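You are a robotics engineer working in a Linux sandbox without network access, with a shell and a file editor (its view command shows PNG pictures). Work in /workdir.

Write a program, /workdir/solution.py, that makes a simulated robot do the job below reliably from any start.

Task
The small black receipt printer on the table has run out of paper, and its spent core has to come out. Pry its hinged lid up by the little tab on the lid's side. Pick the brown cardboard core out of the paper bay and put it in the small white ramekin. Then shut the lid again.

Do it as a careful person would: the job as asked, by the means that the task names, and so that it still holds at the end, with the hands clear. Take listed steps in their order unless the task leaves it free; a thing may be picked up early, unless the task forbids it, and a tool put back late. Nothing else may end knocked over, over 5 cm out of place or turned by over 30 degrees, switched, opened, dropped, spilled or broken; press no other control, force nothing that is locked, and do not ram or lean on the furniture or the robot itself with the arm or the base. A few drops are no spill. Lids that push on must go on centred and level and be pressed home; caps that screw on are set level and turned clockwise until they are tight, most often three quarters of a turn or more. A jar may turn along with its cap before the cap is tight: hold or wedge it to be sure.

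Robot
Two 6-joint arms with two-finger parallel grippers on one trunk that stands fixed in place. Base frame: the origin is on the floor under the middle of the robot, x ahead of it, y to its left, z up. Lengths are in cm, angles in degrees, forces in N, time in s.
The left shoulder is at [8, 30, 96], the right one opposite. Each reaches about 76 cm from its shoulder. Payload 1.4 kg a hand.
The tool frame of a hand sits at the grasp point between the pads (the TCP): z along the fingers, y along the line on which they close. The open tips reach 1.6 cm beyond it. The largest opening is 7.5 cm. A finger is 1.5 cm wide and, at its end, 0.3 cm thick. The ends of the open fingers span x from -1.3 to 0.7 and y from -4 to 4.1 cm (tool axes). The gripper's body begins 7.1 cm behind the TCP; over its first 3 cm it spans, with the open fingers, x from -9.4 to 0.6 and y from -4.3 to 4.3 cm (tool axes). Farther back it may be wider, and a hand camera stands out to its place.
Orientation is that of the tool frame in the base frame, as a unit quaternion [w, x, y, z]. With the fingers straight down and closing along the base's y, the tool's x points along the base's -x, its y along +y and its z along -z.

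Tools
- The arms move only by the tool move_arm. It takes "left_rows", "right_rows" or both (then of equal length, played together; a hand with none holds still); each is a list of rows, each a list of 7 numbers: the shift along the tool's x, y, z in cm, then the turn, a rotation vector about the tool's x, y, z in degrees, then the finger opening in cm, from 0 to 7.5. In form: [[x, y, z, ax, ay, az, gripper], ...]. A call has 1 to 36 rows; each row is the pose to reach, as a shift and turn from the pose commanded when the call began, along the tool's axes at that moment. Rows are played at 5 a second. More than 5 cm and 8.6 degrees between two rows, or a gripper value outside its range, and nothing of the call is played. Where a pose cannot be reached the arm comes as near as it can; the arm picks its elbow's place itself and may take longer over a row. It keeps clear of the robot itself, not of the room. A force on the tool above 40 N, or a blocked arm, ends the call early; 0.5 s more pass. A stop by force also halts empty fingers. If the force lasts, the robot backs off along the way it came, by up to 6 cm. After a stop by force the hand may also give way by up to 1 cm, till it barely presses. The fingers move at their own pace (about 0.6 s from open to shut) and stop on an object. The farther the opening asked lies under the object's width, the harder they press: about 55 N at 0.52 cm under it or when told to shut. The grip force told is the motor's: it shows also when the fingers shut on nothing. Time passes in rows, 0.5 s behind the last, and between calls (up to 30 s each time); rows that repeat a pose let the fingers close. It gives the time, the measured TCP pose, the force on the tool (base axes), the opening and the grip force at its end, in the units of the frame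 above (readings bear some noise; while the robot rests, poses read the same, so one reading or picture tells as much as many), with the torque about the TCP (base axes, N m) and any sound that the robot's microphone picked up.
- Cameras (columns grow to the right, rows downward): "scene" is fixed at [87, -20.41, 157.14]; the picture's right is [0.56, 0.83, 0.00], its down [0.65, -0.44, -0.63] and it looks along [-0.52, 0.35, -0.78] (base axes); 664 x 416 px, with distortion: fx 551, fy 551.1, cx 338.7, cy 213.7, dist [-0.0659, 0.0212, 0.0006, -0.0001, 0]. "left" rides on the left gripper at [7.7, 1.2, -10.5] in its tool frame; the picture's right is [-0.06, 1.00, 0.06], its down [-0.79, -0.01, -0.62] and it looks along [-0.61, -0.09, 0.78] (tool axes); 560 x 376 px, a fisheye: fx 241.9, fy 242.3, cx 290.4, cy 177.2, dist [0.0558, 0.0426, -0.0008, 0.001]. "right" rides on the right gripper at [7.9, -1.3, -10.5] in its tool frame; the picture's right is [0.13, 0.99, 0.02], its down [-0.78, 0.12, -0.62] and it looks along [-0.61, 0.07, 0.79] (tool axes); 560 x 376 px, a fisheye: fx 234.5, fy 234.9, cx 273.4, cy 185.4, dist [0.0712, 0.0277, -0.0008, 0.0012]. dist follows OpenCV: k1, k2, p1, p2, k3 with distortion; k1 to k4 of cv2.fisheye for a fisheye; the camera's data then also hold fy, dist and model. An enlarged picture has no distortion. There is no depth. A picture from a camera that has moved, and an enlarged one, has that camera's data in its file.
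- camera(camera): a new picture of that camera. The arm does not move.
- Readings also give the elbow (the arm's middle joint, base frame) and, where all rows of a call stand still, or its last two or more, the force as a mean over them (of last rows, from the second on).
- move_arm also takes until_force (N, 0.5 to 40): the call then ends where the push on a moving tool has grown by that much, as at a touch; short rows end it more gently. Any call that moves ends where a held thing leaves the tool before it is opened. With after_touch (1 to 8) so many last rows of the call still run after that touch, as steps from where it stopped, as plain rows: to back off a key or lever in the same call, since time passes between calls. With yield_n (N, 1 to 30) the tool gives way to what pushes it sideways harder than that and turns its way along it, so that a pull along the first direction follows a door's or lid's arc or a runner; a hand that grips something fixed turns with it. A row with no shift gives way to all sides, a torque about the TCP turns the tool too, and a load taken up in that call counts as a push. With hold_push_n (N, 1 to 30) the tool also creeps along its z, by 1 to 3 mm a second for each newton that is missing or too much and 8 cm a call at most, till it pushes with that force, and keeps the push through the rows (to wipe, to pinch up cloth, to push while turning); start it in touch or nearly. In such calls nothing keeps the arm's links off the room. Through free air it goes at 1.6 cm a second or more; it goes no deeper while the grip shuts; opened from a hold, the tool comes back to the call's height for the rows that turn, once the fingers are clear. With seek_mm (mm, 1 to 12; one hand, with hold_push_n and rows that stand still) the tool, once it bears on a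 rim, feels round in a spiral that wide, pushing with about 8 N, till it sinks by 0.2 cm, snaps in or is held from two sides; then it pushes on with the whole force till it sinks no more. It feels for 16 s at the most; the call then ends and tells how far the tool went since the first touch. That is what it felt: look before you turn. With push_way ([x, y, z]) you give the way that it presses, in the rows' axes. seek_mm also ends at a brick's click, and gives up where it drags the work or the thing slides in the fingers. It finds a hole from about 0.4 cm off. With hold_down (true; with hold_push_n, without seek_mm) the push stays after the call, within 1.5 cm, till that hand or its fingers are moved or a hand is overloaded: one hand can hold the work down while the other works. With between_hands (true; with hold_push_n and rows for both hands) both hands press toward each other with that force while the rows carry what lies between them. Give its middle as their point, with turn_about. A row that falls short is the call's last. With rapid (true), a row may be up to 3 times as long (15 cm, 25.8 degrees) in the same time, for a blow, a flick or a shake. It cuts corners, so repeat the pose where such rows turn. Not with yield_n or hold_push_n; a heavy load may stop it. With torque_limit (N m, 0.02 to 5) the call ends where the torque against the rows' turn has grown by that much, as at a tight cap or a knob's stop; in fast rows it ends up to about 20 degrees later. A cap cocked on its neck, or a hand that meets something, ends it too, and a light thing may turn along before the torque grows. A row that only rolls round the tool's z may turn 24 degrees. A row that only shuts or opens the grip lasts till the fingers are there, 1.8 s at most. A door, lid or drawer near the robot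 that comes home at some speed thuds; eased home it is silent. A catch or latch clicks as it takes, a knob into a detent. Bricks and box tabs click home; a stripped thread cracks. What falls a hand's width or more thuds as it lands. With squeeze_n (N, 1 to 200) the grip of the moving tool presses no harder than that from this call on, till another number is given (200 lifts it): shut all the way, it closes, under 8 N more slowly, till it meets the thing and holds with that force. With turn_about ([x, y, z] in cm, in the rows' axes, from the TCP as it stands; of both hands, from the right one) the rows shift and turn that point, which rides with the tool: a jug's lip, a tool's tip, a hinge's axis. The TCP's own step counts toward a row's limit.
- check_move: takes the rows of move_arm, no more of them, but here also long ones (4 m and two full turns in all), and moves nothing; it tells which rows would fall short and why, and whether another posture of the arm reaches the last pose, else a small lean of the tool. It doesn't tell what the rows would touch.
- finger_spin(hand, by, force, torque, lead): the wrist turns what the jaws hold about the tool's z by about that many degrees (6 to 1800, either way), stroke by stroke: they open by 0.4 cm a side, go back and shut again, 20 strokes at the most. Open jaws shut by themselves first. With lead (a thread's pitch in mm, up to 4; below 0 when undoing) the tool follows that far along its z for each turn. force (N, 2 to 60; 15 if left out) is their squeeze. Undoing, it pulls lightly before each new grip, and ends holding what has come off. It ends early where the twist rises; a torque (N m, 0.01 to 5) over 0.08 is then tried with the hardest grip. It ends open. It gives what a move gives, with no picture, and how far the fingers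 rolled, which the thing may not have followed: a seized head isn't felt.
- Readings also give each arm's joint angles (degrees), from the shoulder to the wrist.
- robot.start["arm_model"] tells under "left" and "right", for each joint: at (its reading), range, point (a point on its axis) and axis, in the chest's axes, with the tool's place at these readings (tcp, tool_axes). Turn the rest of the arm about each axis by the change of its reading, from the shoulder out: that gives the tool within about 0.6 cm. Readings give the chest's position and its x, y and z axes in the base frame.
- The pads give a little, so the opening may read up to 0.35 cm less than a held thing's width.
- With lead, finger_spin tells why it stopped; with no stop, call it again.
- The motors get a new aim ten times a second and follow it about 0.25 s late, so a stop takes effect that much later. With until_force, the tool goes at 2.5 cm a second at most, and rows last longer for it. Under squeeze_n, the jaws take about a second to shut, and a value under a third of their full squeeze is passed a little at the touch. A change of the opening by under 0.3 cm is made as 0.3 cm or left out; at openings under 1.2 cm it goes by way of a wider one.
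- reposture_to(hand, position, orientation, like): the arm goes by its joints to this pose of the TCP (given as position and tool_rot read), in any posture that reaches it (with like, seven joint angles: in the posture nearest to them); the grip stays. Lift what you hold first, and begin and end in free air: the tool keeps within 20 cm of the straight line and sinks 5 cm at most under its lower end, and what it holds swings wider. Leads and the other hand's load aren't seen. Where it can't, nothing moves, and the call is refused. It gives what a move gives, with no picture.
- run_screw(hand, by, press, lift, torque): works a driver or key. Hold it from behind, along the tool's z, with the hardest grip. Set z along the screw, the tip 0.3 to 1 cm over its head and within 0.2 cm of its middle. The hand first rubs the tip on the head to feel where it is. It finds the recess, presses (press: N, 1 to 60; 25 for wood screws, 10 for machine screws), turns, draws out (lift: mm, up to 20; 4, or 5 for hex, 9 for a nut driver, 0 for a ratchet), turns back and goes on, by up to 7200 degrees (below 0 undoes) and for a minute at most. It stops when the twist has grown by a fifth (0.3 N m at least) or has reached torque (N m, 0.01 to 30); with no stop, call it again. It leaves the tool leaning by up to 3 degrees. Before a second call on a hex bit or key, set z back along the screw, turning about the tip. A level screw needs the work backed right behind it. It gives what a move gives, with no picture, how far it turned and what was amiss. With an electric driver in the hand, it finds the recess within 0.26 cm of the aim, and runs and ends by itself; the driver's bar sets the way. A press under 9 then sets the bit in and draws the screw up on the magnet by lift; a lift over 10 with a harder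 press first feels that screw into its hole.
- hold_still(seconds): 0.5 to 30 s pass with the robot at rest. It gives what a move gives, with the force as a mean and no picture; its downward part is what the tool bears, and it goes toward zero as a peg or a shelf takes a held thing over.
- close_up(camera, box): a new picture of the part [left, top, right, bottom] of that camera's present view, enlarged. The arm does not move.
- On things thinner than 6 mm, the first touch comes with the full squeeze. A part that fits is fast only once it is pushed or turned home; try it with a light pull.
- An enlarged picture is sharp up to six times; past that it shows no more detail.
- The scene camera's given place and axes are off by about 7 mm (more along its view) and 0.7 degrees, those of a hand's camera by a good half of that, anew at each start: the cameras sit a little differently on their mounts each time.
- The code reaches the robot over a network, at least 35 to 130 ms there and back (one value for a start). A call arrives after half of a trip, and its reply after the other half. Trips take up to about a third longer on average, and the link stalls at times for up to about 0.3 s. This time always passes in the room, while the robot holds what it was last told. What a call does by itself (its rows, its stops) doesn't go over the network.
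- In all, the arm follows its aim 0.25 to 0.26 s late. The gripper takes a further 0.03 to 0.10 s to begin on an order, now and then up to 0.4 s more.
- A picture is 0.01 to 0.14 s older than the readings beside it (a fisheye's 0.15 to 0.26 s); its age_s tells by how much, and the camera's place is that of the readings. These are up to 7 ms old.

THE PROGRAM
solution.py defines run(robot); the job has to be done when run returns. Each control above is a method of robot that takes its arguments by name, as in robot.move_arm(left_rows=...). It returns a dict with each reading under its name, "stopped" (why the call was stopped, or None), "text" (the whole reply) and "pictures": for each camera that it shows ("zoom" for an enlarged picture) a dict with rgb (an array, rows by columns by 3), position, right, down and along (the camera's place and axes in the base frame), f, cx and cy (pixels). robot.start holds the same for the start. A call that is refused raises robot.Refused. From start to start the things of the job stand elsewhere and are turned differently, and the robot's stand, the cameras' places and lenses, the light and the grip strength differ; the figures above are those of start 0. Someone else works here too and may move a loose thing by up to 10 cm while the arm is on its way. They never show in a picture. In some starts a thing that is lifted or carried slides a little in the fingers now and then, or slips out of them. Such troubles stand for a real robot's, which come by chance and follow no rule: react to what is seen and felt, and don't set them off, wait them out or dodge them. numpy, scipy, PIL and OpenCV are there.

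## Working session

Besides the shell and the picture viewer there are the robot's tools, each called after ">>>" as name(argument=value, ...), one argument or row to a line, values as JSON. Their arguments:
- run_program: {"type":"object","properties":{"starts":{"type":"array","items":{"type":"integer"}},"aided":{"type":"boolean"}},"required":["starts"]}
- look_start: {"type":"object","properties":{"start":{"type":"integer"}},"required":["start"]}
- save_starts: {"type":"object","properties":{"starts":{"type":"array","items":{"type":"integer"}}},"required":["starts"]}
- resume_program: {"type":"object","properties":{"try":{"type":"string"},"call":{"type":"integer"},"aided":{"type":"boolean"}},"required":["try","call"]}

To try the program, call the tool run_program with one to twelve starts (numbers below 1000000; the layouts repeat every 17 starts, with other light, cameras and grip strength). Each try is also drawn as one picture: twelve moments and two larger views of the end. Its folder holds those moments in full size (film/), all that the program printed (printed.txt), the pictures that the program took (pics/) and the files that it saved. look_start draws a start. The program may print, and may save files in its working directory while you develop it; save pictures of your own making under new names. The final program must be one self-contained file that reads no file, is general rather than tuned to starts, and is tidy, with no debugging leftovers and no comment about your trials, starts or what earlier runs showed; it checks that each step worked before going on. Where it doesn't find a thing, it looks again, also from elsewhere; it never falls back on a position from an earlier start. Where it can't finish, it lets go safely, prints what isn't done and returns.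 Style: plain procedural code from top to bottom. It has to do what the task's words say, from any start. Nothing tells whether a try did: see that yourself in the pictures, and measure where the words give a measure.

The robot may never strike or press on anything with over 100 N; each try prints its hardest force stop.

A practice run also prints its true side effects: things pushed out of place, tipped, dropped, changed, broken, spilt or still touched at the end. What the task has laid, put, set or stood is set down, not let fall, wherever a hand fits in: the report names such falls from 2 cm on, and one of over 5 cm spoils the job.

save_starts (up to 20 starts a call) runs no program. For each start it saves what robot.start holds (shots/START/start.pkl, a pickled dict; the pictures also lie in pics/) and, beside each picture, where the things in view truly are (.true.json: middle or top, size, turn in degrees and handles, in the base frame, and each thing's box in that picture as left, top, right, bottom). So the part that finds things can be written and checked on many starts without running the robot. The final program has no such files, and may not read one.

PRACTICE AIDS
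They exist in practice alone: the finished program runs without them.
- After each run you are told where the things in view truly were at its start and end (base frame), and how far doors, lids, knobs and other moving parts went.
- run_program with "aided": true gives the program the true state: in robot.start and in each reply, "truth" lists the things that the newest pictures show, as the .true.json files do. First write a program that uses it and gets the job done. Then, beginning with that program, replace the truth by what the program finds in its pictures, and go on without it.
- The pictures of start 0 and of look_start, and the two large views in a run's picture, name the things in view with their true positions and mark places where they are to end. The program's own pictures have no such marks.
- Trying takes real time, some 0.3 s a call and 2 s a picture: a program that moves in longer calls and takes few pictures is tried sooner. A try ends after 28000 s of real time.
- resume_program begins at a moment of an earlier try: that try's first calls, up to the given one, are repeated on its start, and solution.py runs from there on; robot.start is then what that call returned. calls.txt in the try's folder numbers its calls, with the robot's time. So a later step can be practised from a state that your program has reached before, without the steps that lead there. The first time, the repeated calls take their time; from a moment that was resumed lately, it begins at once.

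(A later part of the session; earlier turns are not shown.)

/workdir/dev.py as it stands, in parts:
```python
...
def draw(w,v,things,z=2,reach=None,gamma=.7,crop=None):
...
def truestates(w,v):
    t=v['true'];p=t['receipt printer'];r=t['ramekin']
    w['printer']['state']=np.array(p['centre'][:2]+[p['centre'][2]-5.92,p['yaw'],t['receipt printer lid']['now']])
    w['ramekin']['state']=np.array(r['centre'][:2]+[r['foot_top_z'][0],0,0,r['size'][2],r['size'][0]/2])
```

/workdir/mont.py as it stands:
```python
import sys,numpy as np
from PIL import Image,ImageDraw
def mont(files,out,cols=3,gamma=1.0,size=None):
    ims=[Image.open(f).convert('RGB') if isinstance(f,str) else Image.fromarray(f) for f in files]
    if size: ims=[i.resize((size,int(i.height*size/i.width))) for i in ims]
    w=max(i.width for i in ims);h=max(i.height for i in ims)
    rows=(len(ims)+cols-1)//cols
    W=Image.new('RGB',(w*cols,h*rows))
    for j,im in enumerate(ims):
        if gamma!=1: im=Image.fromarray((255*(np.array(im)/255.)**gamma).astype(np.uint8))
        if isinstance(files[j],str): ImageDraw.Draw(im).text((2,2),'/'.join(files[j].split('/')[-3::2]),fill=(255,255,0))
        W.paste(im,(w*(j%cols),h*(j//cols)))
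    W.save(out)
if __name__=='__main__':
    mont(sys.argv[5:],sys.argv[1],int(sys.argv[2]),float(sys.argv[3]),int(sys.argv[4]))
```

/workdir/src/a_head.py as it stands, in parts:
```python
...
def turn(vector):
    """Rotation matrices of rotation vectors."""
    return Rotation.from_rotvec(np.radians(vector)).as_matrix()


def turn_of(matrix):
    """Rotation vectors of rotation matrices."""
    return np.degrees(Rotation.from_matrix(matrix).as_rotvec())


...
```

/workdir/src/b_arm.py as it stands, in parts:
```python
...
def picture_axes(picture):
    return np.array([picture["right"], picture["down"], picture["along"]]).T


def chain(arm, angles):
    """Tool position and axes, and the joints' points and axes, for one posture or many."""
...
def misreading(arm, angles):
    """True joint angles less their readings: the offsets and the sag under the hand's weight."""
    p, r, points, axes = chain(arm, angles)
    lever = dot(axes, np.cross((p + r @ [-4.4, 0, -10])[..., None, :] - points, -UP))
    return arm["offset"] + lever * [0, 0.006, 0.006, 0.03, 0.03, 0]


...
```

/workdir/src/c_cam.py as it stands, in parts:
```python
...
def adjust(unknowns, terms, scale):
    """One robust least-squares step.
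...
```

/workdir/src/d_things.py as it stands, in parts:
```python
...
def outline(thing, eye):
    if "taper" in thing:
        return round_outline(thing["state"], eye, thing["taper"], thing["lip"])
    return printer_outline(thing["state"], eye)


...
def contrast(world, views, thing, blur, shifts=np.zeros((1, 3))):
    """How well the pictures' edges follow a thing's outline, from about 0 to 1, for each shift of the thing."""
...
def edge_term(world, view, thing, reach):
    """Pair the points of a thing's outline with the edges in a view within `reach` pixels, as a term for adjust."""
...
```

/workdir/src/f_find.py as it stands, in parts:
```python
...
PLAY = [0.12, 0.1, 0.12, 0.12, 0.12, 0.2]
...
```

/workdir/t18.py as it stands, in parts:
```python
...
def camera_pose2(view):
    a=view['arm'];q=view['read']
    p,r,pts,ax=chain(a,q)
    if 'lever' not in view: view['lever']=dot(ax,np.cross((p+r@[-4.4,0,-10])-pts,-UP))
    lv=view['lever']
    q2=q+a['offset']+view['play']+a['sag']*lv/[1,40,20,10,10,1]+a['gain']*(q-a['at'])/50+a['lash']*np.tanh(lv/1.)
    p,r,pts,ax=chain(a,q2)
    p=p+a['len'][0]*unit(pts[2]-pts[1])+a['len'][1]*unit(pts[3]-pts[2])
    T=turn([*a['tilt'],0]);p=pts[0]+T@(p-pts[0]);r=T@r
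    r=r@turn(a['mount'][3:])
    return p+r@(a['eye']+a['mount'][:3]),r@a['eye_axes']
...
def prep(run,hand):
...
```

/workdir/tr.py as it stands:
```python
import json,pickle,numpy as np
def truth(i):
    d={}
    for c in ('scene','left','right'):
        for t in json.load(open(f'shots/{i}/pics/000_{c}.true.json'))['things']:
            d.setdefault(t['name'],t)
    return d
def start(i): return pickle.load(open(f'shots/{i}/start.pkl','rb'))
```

```bash
cd /workdir && sed -i "s/^    a=view\['arm'\];q=view\['read'\]/    a=view['arm'];q=view['read']\n    if 'sag' not in a: return camera_pose(view)/" t18.py
export OMP_NUM_THREADS=1 OPENBLAS_NUM_THREADS=1; (python3 t18.py 013_start11 left; python3 t18.py 013_start11 right) > v/a.txt 2>&1 & (python3 t18.py 013_start2 right;python3 t18.py 013_start2 left) >v/b.txt 2>&1; wait; cat v/a.txt v/b.txt | cut -c1-330
```

```text
20 89 [-0.16  0.07  0.29 -6.21 -1.11 -0.69] [-2.24  0.24  0.61] [-0.01  0.02 -0.02  0.06 -0.1  -0.15]
() chi 142 data 1699 [0.2  0.14 0.08 0.09 0.11 0.14] [-0.67 -0.03  1.1  -6.42 -1.47 -0.66] [-1.92 -0.05  0.97]
('sag',) chi 158 data 1618 [0.22 0.14 0.06 0.14 0.1  0.12] [-0.93 -4.06  0.94 -6.29 -1.61 -1.01] [-1.66 -0.45  0.43] [ 0.    2.29  0.77  0.18  0.48 -0.08]
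('gain',) chi 164 data 1591 [0.22 0.11 0.09 0.17 0.09 0.13] [-1.1  -2.18  2.57 -6.14 -1.63 -1.08] [-1.55 -0.57  0.31] [ 0.18  1.42  0.03  0.04 -0.26  0.03]
('lash',) chi 141 data 1700 [0.19 0.14 0.08 0.09 0.11 0.14] [-0.65 -0.03  0.87 -6.05 -1.46 -0.65] [-1.91 -0.04  0.94] [ 0.   -0.01  0.22 -0.38 -0.08 -0.08]
('len',) chi 165 data 1568 [0.23 0.11 0.11 0.12 0.12 0.13] [-0.81 -0.45  1.26 -6.37 -1.44 -0.87] [-2.31 -0.04 -0.22] [ 1.16 -0.27]
('tilt',) chi 154 data 1659 [0.18 0.16 0.09 0.1  0.1  0.18] [-0.88 -0.07  1.31 -6.4  -1.94 -0.41] [-1.87 -0.19  0.83] [ 0.81 -0.61]
('sag', 'gain', 'lash', 'len', 'tilt') chi 111 data 1469 [0.19 0.09 0.07 0.11 0.08 0.15] [-0.81  1.49  1.08 -6.92 -2.11 -0.47] [-2.51 -0.11 -0.4 ] [ 0.   -2.78  0.67  0.28  0.74 -0.07] [-0.57  0.7  -1.44 -0.64 -0.07  0.09] [ 0.    0.37  0.27 -0.43 -0.16 -0.07] [1.22 0.27] [ 1.12 -1.  ]
16 84 [ 0.45 -0.41 -0.04  2.29  2.4   3.79] [ 0.87  0.09 -0.24] [ 0.02  0.01 -0.01  0.15 -0.09 -0.08]
() chi 44 data 1257 [0.1  0.06 0.05 0.07 0.12 0.12] [ 0.59 -1.03  0.2   2.48  2.6   3.87] [ 1.06 -0.03 -0.6 ]
('sag',) chi 43 data 1247 [0.11 0.06 0.05 0.07 0.11 0.11] [ 0.59 -0.92  0.57  2.46  2.63  3.88] [ 1.04 -0.03 -0.7 ] [ 0.   -0.11 -0.25 -0.03 -0.65  0.03]
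('gain',) chi 43 data 1245 [0.1  0.06 0.05 0.06 0.11 0.11] [ 0.51 -1.2   0.37  2.32  2.61  3.86] [ 1.09  0.   -0.71] [ 0.11 -0.13 -0.15 -0.08  0.33 -0.01]
('lash',) chi 44 data 1248 [0.11 0.06 0.05 0.06 0.11 0.11] [ 0.57 -0.84  0.16  2.3   2.62  3.86] [ 1.04 -0.02 -0.68] [ 0.   -0.21  0.04  0.14 -0.18  0.03]
('len',) chi 43 data 1250 [0.09 0.05 0.04 0.06 0.13 0.12] [ 0.57 -1.06  0.34  2.37  2.56  3.86] [ 1.   -0.03 -0.42] [-0.2  0.2]
('tilt',) chi 28 data 1232 [0.09 0.06 0.05 0.06 0.05 0.09] [ 0.6  -0.13  0.28  2.48  2.6   3.86] [ 1.1  -0.02 -0.97] [ 0.61 -1.1 ]
('sag', 'gain', 'lash', 'len', 'tilt') chi 19 data 1226 [0.08 0.05 0.03 0.05 0.04 0.08] [0.61 0.34 0.72 2.06 2.51 3.82] [ 1.14  0.02 -0.76] [ 0.   -0.36 -0.23  0.22  0.46  0.01] [-0.1   0.28 -0.08 -0.02  0.03 -0.05] [0.   0.08 0.18 0.13 0.05 0.01] [-0.27  0.21] [ 0.77 -1.41]
20 110 [ 0.25 -0.01  0.06 -0.94  0.92  0.74] [-0.24  0.06  0.21] [ 0.02  0.01 -0.02  0.47 -0.08 -0.05]
() chi 62 data 1839 [0.11 0.06 0.05 0.03 0.14 0.1 ] [ 0.33 -0.22  0.49 -1.26  0.86  1.02] [-0.17 -0.14  0.44]
('sag',) chi 64 data 1819 [0.13 0.05 0.06 0.04 0.13 0.1 ] [ 0.37 -0.99  1.01 -1.15  0.96  1.03] [-0.19 -0.17  0.22] [ 0.    0.52 -0.38  0.   -0.66 -0.  ]
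('gain',) chi 63 data 1805 [0.11 0.06 0.06 0.04 0.15 0.07] [ 0.25 -0.56  0.39 -0.98  1.01  1.03] [-0.21 -0.19  0.16] [ 0.39  0.42  0.21  0.08  0.42 -0.12]
('lash',) chi 65 data 1830 [0.12 0.06 0.05 0.03 0.14 0.1 ] [ 0.33 -0.21  0.34 -1.16  0.92  1.01] [-0.2  -0.15  0.34] [ 0.   -0.05  0.09 -0.07 -0.13 -0.  ]
('len',) chi 68 data 1814 [0.1  0.06 0.06 0.05 0.15 0.12] [ 0.38 -0.26  0.32 -1.15  0.91  1.02] [-0.53 -0.28  0.22] [0.21 0.18]
('tilt',) chi 41 data 1766 [0.12 0.06 0.03 0.06 0.06 0.08] [ 0.25  0.43  0.5  -1.03  0.5   1.03] [-0.15 -0.18 -0.42] [ 0.06 -1.77]
('sag', 'gain', 'lash', 'len', 'tilt') chi 23 data 1752 [0.08 0.04 0.03 0.05 0.04 0.07] [ 0.26  0.54  1.31 -1.33  0.49  1.05] [-0.36 -0.27 -0.41] [ 0.   -0.46 -0.57  0.42  0.19  0.  ] [ 0.1   0.24 -0.26 -0.07  0.39 -0.07] [ 0.    0.13  0.33 -0.08  0.29  0.  ] [0.14 0.27] [ 0.03 -1.74]
17 87 [ 0.35 -0.09 -0.08  2.99  1.81  1.59] [ 1.28 -0.23 -0.04] [-0.01  0.01 -0.03 -0.04 -0.15 -0.06]
() chi 63 data 1275 [0.11 0.06 0.06 0.07 0.12 0.21] [ 0.27 -0.25 -0.26  2.99  1.82  1.44] [ 1.04 -0.11 -0.24]
('sag',) chi 60 data 1263 [0.12 0.05 0.05 0.05 0.11 0.21] [ 0.27 -1.31  0.38  2.85  1.89  1.44] [ 1.02 -0.12 -0.39] [ 0.    0.75 -0.37  0.23 -0.45 -0.03]
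('gain',) chi 60 data 1259 [0.13 0.05 0.06 0.06 0.12 0.18] [ 0.11 -0.47 -0.32  3.12  1.92  1.42] [ 0.96 -0.13 -0.42] [ 0.19  0.5   0.16 -0.02  0.29  0.06]
('lash',) chi 64 data 1273 [0.11 0.06 0.06 0.06 0.12 0.2 ] [ 0.27 -0.21 -0.23  2.83  1.83  1.43] [ 1.03 -0.11 -0.28] [ 0.   -0.05 -0.06  0.17 -0.05 -0.04]
('len',) chi 64 data 1274 [0.11 0.05 0.06 0.07 0.12 0.21] [ 0.26 -0.23 -0.25  2.96  1.82  1.44] [ 0.93 -0.06 -0.22] [0.04 0.08]
('tilt',) chi 29 data 1218 [0.11 0.04 0.03 0.04 0.07 0.07] [ 0.19  0.42 -0.13  3.12  1.46  1.7 ] [ 1.11 -0.16 -0.78] [ 0.11 -1.56]
('sag', 'gain', 'lash', 'len', 'tilt') chi 20 data 1215 [0.1  0.03 0.03 0.04 0.04 0.08] [0.24 0.74 0.54 2.61 1.39 1.74] [ 1.07 -0.09 -0.63] [ 0.   -0.29 -0.25  0.1  -0.2  -0.01] [-0.03  0.23 -0.14 -0.11 -0.26 -0.06] [ 0.    0.19  0.14  0.16  0.14 -0.01] [0.02 0.14] [-0.06 -1.94]
```

```bash
cd /workdir && cat > t19.py <<'E'
import dev,t18
from dev import *
from t18 import prep,fixed
def pose3(view):
    a=view['arm'];q=view['read']+a['offset']+view['play']
    R=np.eye(3);s=a['base'].copy();e=np.zeros(3)
    for j,(pt,ax) in enumerate(zip(a['points'],a['axes'])):
        P=R@pt+s
        R=R@turn(a['t%d'%j])@turn((q[j]-a['at'][j])*ax);s=P-R@pt;e=e+R@a['s%d'%j]
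    p,r=R@a['tcp']+s+e,R@a['tool']
    p0=chain(a,view['read']+view['play'])[0]
    p=p+a['k'][0]*(p0-p)+a['lin'].reshape(3,3)@(p0-a['tcp'])/30
    r=r@turn(a['mount'][3:])
    return p+r@(a['eye']+a['mount'][:3]),r@a['eye_axes']
w,a,V,T,M=prep(*sys.argv[1:3]);print(len(V),len(M),a['offset'],a['base'],a['mount'])
print('read check',[ (turn_of(picture_axes(v['picture'])@(chain(a,2*v['read']-(v['read']+misreading(a,v['read'])-a['offset']))[1]@a['eye_axes']).T).round(1),(v['picture']['position']-chain(a,v['read'])[0]+a['base']-chain(a,v['read'])[1]@a['eye']).round(1)) for v in V[::4]])
for j in range(6): a['t%d'%j]=np.zeros(3);a['s%d'%j]=np.zeros(3)
a['k']=np.zeros(1);a['lin']=np.zeros(9)
dev.camera_pose=pose3
K=['k','lin']+['s%d'%j for j in range(6)]+['t%d'%j for j in range(6)]
keep={k:a[k].copy() for k in ['offset','base','mount']+K}
for extra in [[]]+[[k] for k in K]+[['k','t0'],['lin','t0']]:
    for k in keep: a[k]=keep[k].copy()
    U=[(a,'offset',0,[2,2,2,4,4,4]),(a,'base',0,[2]*3),(a,'mount',0,[.1,.1,.1,.4,.4,.4])]+[(a,k,0,[1]*len(a[k])) for k in extra]+[(v,'play',0,PLAY) for v in V]
    for v in V: v['pose']=pose3(v)
    for sc in (8,4,2): adjust(U,T+M,sc)
    P=np.array([v['play'] for v in V]);m=np.concatenate([f(*x) for f,x in T+M])
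    print(extra,'chi %.0f'%((P/PLAY)**2).sum(),'data %.0f'%(m**2/(1+m**2)).sum(),a['offset'],a['base'],*[a[k] for k in extra],flush=True)
E
export OMP_NUM_THREADS=1 OPENBLAS_NUM_THREADS=1; python3 t19.py 013_start11 left > v/a.txt 2>&1 & python3 t19.py 013_start2 left >v/b.txt 2>&1; wait; cat v/a.txt v/b.txt | cut -c1-430
```

```text
20 89 [-0.16  0.07  0.29 -6.21 -1.11 -0.69] [-2.24  0.24  0.61] [-0.01  0.02 -0.02  0.06 -0.1  -0.15]
read check [(array([0. , 0. , 0.1]), array([-0.1, -0.2,  0.3])), (array([ 0.,  0., -0.]), array([0. , 0. , 0.6])), (array([-0. ,  0.1, -0. ]), array([-0. , -0.1,  0.6])), (array([-0. ,  0.1, -0.1]), array([-0.2, -0.1,  0.6])), (array([ 0.1, -0. , -0. ]), array([-0.2,  0. ,  0.5]))]
[] chi 142 data 1699 [-0.67 -0.03  1.1  -6.42 -1.47 -0.66] [-1.92 -0.05  0.97]
['k'] chi 144 data 1696 [-0.69 -0.18  0.81 -5.99 -1.48 -0.65] [-2.04 -0.05  0.65] [-0.1]
['lin'] chi 146 data 1533 [-0.56 -0.9   2.97 -7.45 -1.07 -0.79] [-0.94  0.22  2.05] [ 0.22  0.33 -1.87  0.31  0.65 -0.71 -0.65  1.07  0.32]
['s0'] chi 147 data 1698 [-0.64 -0.03  1.12 -6.45 -1.45 -0.63] [-1.9  -0.15  0.77] [-0.04  0.11  0.19]
['s1'] chi 163 data 1568 [-0.9   0.19  0.74 -6.45 -1.52 -0.93] [-2.51  0.29 -0.09] [ 0.26 -0.27  1.22]
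['s2'] chi 159 data 1684 [-0.67 -0.28 -0.18 -5.04 -1.48 -0.66] [-1.55 -0.5   0.6 ] [-0.56  0.26 -0.5 ]
['s3'] chi 149 data 1688 [-0.63 -0.18  0.81 -5.96 -1.47 -0.64] [-2.08 -0.04  0.53] [0.33 0.08 0.04]
['s4'] chi 173 data 1654 [-0.84 -0.38  1.1  -6.08 -1.55 -0.89] [-2.1   0.29  0.45] [ 0.5  -0.45 -0.19]
['s5'] chi 142 data 1700 [-0.67 -0.03  1.1  -6.43 -1.47 -0.64] [-1.95 -0.04  0.99] [-0.02  0.02 -0.13]
['t0'] chi 154 data 1659 [-0.7  -0.07  1.31 -6.4  -1.94 -0.41] [-1.87 -0.19  0.83] [ 0.81 -0.61  0.18]
['t1'] chi 143 data 1688 [-0.76 -0.03  1.11 -6.43 -1.75 -0.52] [-1.93 -0.12  0.96] [ 0.46 -0.01  0.03]
['t2'] chi 130 data 1703 [-0.55 -0.01  0.86 -6.43 -1.28 -0.75] [-1.88  0.08  0.97] [-0.25  0.21 -0.01]
['t3'] chi 147 data 1696 [-0.84 -0.06  1.14 -6.07 -1.53 -0.6 ] [-1.96 -0.16  0.95] [ 0.04 -0.38 -0.2 ]
['t4'] chi 156 data 1680 [-0.87 -0.03  1.04 -7.38 -1.48 -0.34] [-2.03 -0.23  0.82] [-0.08  1.02 -0.49]
['t5'] chi 143 data 1694 [-0.71 -0.03  1.14 -6.6  -2.59 -0.64] [-1.92 -0.02  0.97] [ 1.1   0.14 -0.03]
['k', 't0'] chi 163 data 1646 [-0.73 -0.32  0.93 -5.82 -1.93 -0.42] [-2.05 -0.2   0.35] [-0.15] [ 0.85 -0.59  0.18]
['lin', 't0'] chi 140 data 1499 [-0.54 -0.85  3.21 -7.77 -1.41 -0.45] [-0.89 -0.04  1.82] [ 0.26  0.3  -2.34  0.34  0.54 -0.38 -0.79  0.59  0.56] [ 0.92 -0.41  0.13]
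17 87 [ 0.35 -0.09 -0.08  2.99  1.81  1.59] [ 1.28 -0.23 -0.04] [-0.01  0.01 -0.03 -0.04 -0.15 -0.06]
read check [(array([ 0. ,  0.1, -0.1]), array([ 0.3, -0.4, -0. ])), (array([ 0.,  0., -0.]), array([ 0.4, -0.2,  0.3])), (array([ 0.1, -0. , -0. ]), array([ 0.3, -0.2,  0.7])), (array([ 0.2,  0.1, -0.1]), array([-0.1, -0.1,  0. ])), (array([ 0.2,  0.1, -0. ]), array([-0.2, -0.3,  0.1]))]
[] chi 63 data 1275 [ 0.27 -0.25 -0.26  2.99  1.82  1.44] [ 1.04 -0.11 -0.24]
['k'] chi 63 data 1275 [ 0.26 -0.22 -0.26  2.94  1.82  1.43] [ 1.03 -0.12 -0.22] [-0.02]
['lin'] chi 52 data 1259 [ 0.13 -0.39  0.45  2.31  1.91  1.24] [ 0.96 -0.24  0.05] [ 0.32  0.19 -0.1   0.2   0.01 -0.2   0.48  0.45  0.59]
['s0'] chi 61 data 1276 [ 0.19 -0.21 -0.26  2.94  1.77  1.34] [ 1.07 -0.06 -0.17] [-0.05 -0.13 -0.04]
['s1'] chi 63 data 1272 [ 0.14 -0.18 -0.17  2.83  1.77  1.31] [ 0.96  0.04 -0.24] [ 0.07 -0.21  0.13]
['s2'] chi 66 data 1269 [ 0.14 -0.13  0.4   2.18  1.82  1.33] [0.83 0.07 0.09] [ 0.18 -0.2   0.03]
['s3'] chi 61 data 1274 [ 0.17 -0.04  0.04  2.4   1.85  1.34] [ 0.96 -0.08 -0.04] [-0.03 -0.13  0.12]
['s4'] chi 60 data 1269 [ 0.16 -0.06 -0.06  2.53  1.91  1.28] [ 1.06 -0.05 -0.06] [-0.09 -0.28  0.19]
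['s5'] chi 62 data 1275 [ 0.26 -0.23 -0.38  3.09  1.83  1.42] [ 1.06 -0.16 -0.34] [ 0.05 -0.    0.22]
['t0'] chi 29 data 1218 [ 0.15  0.42 -0.13  3.12  1.46  1.7 ] [ 1.11 -0.16 -0.78] [ 0.11 -1.56 -0.04]
['t1'] chi 62 data 1261 [ 0.19 -0.19 -0.31  2.98  1.55  1.59] [ 0.99 -0.14 -0.2 ] [ 0.47 -0.05  0.04]
['t2'] chi 55 data 1260 [ 0.67 -0.29 -0.03  2.78  1.62  1.42] [ 0.94 -0.16 -0.12] [ 0.27 -0.01  0.65]
['t3'] chi 64 data 1268 [ 0.27 -0.24 -0.18  2.74  1.69  1.46] [ 0.98 -0.17 -0.16] [0.27 0.17 0.08]
['t4'] chi 64 data 1271 [ 0.25 -0.3  -0.13  3.24  1.73  1.66] [ 1.06 -0.14 -0.18] [ 0.11 -0.39 -0.22]
['t5'] chi 58 data 1267 [ 0.23 -0.08  0.05  2.79  0.55  1.24] [ 0.95 -0.07 -0.03] [ 1.3  -0.45  0.09]
['k', 't0'] chi 29 data 1218 [ 0.15  0.44 -0.11  3.08  1.46  1.69] [ 1.11 -0.17 -0.76] [-0.02] [ 0.1  -1.56 -0.04]
['lin', 't0'] chi 25 data 1214 [0.16 0.14 0.12 3.13 1.5  1.71] [ 1.17 -0.09 -0.9 ] [ 0.31  0.14  0.08  0.39  0.21 -0.09 -0.04  0.03  0.58] [ 0.12 -1.54 -0.04]
```

```bash
cd /workdir && cat > t20.py <<'E'
import dev,t18
from dev import *
from t18 import *
w,a,V,T,M=prep(*sys.argv[1:3]);print(len(V),len(M),a['offset'],a['base'],a['mount'])
keep={k:a[k].copy() for k in ('offset','base','mount','sag','gain','lash','len','tilt')}
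for extra in (('tilt',),('tilt','sag'),('tilt','len'),('tilt','gain')):
    for k in keep: a[k]=keep[k].copy()
    U=[(a,'offset',0,[2,2,2,4,4,4]),(a,'base',0,[2]*3),(a,'mount',0,[.1,.1,.1,.4,.4,.4])]+[(a,k,0,[1]*len(a[k])) for k in extra]+[(v,'play',0,PLAY) for v in V]
    for v in V: v['pose']=camera_pose2(v)
    for sc in (8,4,2): adjust(U,T+M,sc)
    for reach in (10,7,4,2):
        T2=[]
        for v in V:
            truestates(w,v)
            for t in (w['printer'],w['ramekin']):
                _,(_,_,eye,ch,pix,N)=edge_term(w,v,t,reach);T2.append((fixed,(v,outline(t,eye)[0][ch],pix,N)))
        adjust(U,T2+M,reach)
    P=np.array([v['play'] for v in V]);m=np.concatenate([f(*x) for f,x in M])
    print(extra,'chi %.0f'%((P/PLAY)**2).sum(),'data %.0f'%(m**2/(1+m**2)).sum(),a['offset'],a['base'],a['mount'],*[a[k] for k in extra])
    C=[]
    for v in V: truestates(w,v);C.append(contrast(w,[v],w['printer'],1)[0])
    print(np.array(C),np.mean(C))
    if extra==('tilt',):
        ims=[]
        for v in V: print((v['read']+a['offset']).round(),v['play'])
        for v in [V[k] for k in (2,5,7,14,15,16)]: truestates(w,v);ims.append(draw(w,v,[w['printer'],w['ramekin']],1))
        mont(ims,'v/m.png',3)
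E
export OMP_NUM_THREADS=1 OPENBLAS_NUM_THREADS=1; python3 t20.py 013_start11 left
```

```text
20 89 [-0.16  0.07  0.29 -6.21 -1.11 -0.69] [-2.24  0.24  0.61] [-0.01  0.02 -0.02  0.06 -0.1  -0.15]
('tilt',) chi 136 data 959 [-1.04 -0.09  1.26 -6.32 -2.02 -0.45] [-1.96 -0.35  0.77] [ 0.06  0.07  0.09  0.09 -0.29 -0.08] [ 1.01 -0.75]
[0.37 0.41 0.31 0.47 0.46 0.28 0.45 0.21 0.3  0.42 0.29 0.35 0.3  0.38 0.39 0.17 0.29 0.35 0.17 0.27] 0.3313469766240819
[ -6. -12. 101.  53.  88.  -0.] [ 0.04 -0.07 -0.05 -0.01 -0.09 -0.03]
[ 21.   8.  94.  38.  74. -19.] [-0.05 -0.09 -0.11 -0.03 -0.02  0.1 ]
[ 52.  25.  79.  45. 120.   2.] [ 0.25 -0.07 -0.08 -0.04 -0.07  0.02]
[26. 33. 61. 53. 84. 30.] [ 0.11 -0.05  0.02  0.   -0.12 -0.09]
[13. 31. 74. 45. 64. 69.] [ 0.12 -0.07  0.07  0.13 -0.03 -0.29]
[ 10.   2. 147. -32.  59.  82.] [ 0.01 -0.06 -0.2  -0.07 -0.01  0.01]
[ 2. 40. 71. 45. 40. 23.] [ 0.1   0.13  0.01 -0.03  0.2  -0.29]
[ 15.  39.  54.  60.  60. -29.] [-0.1   0.16  0.08 -0.02  0.03  0.05]
[ 24.  33. 119. -36.  99.  95.] [-0.   -0.06 -0.05 -0.08  0.03  0.05]
[ 22.  21.  83.  38.  76. -60.] [ 0.2  -0.22  0.03  0.13 -0.14  0.21]
[ 24.  37. 121. -67. 115.  90.] [-0.07 -0.07 -0.07 -0.03  0.06  0.18]
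[ 21.  21.  82.  38.  75. -60.] [ 0.22 -0.22 -0.    0.1  -0.09  0.2 ]
[ 24.  36. 121. -67. 115.  90.] [-0.05 -0.03 -0.07 -0.01  0.07  0.19]
[ 21.  21.  83.  37.  76. -60.] [ 0.14 -0.23 -0.06  0.1  -0.09  0.09]
[ 31.  47.  54.  47.  92. -90.] [-0.02  0.15  0.02 -0.11 -0.11 -0.14]
[24. 68. 32. 36. 83. -7.] [-0.11  0.23  0.18  0.05  0.02  0.1 ]
[ 35.  57.  40.  54. 102. -74.] [-0.36  0.22  0.04 -0.08  0.22 -0.23]
[ 32.  45.  58.  46.  95. -85.] [ 0.16 -0.04  0.09  0.12 -0.13 -0.03]
[24. 68. 33. 34. 84. -6.] [-0.15  0.23  0.19  0.05  0.02  0.13]
[ 35.  58.  38.  55. 102. -73.] [-0.42  0.16 -0.04 -0.17  0.23 -0.24]
('tilt', 'sag') chi 112 data 951 [-1.14 -3.27  0.8  -6.25 -1.98 -0.51] [-1.82 -0.62  0.14] [-0.01  0.11  0.08  0.   -0.14 -0.13] [ 1.08 -1.3 ] [ 0.    2.1   0.65  0.51  0.42 -0.09]
[0.39 0.41 0.33 0.46 0.46 0.33 0.45 0.21 0.3  0.43 0.28 0.37 0.28 0.42 0.34 0.19 0.31 0.35 0.17 0.28] 0.3383068794475214
('tilt', 'len') chi 120 data 927 [-1.12 -0.64  1.41 -6.28 -2.05 -0.46] [-2.45 -0.17 -0.33] [ 0.04  0.07  0.1   0.15 -0.35 -0.08] [ 1.23 -0.58] [ 1.2  -0.13]
[0.37 0.38 0.32 0.47 0.46 0.33 0.45 0.2  0.31 0.42 0.28 0.37 0.26 0.42 0.38 0.19 0.35 0.35 0.19 0.3 ] 0.3393211262840038
('tilt', 'gain') chi 123 data 952 [-1.27 -2.24  2.69 -5.89 -2.07 -0.49] [-1.47 -0.57  0.09] [-0.04  0.11  0.14 -0.02 -0.09 -0.13] [ 1.11 -0.84] [ 0.41  1.57  0.19  0.08 -0.02  0.04]
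[0.38 0.4  0.35 0.47 0.47 0.34 0.45 0.2  0.29 0.43 0.31 0.37 0.31 0.42 0.38 0.16 0.31 0.35 0.17 0.31] 0.3443971673178595
```

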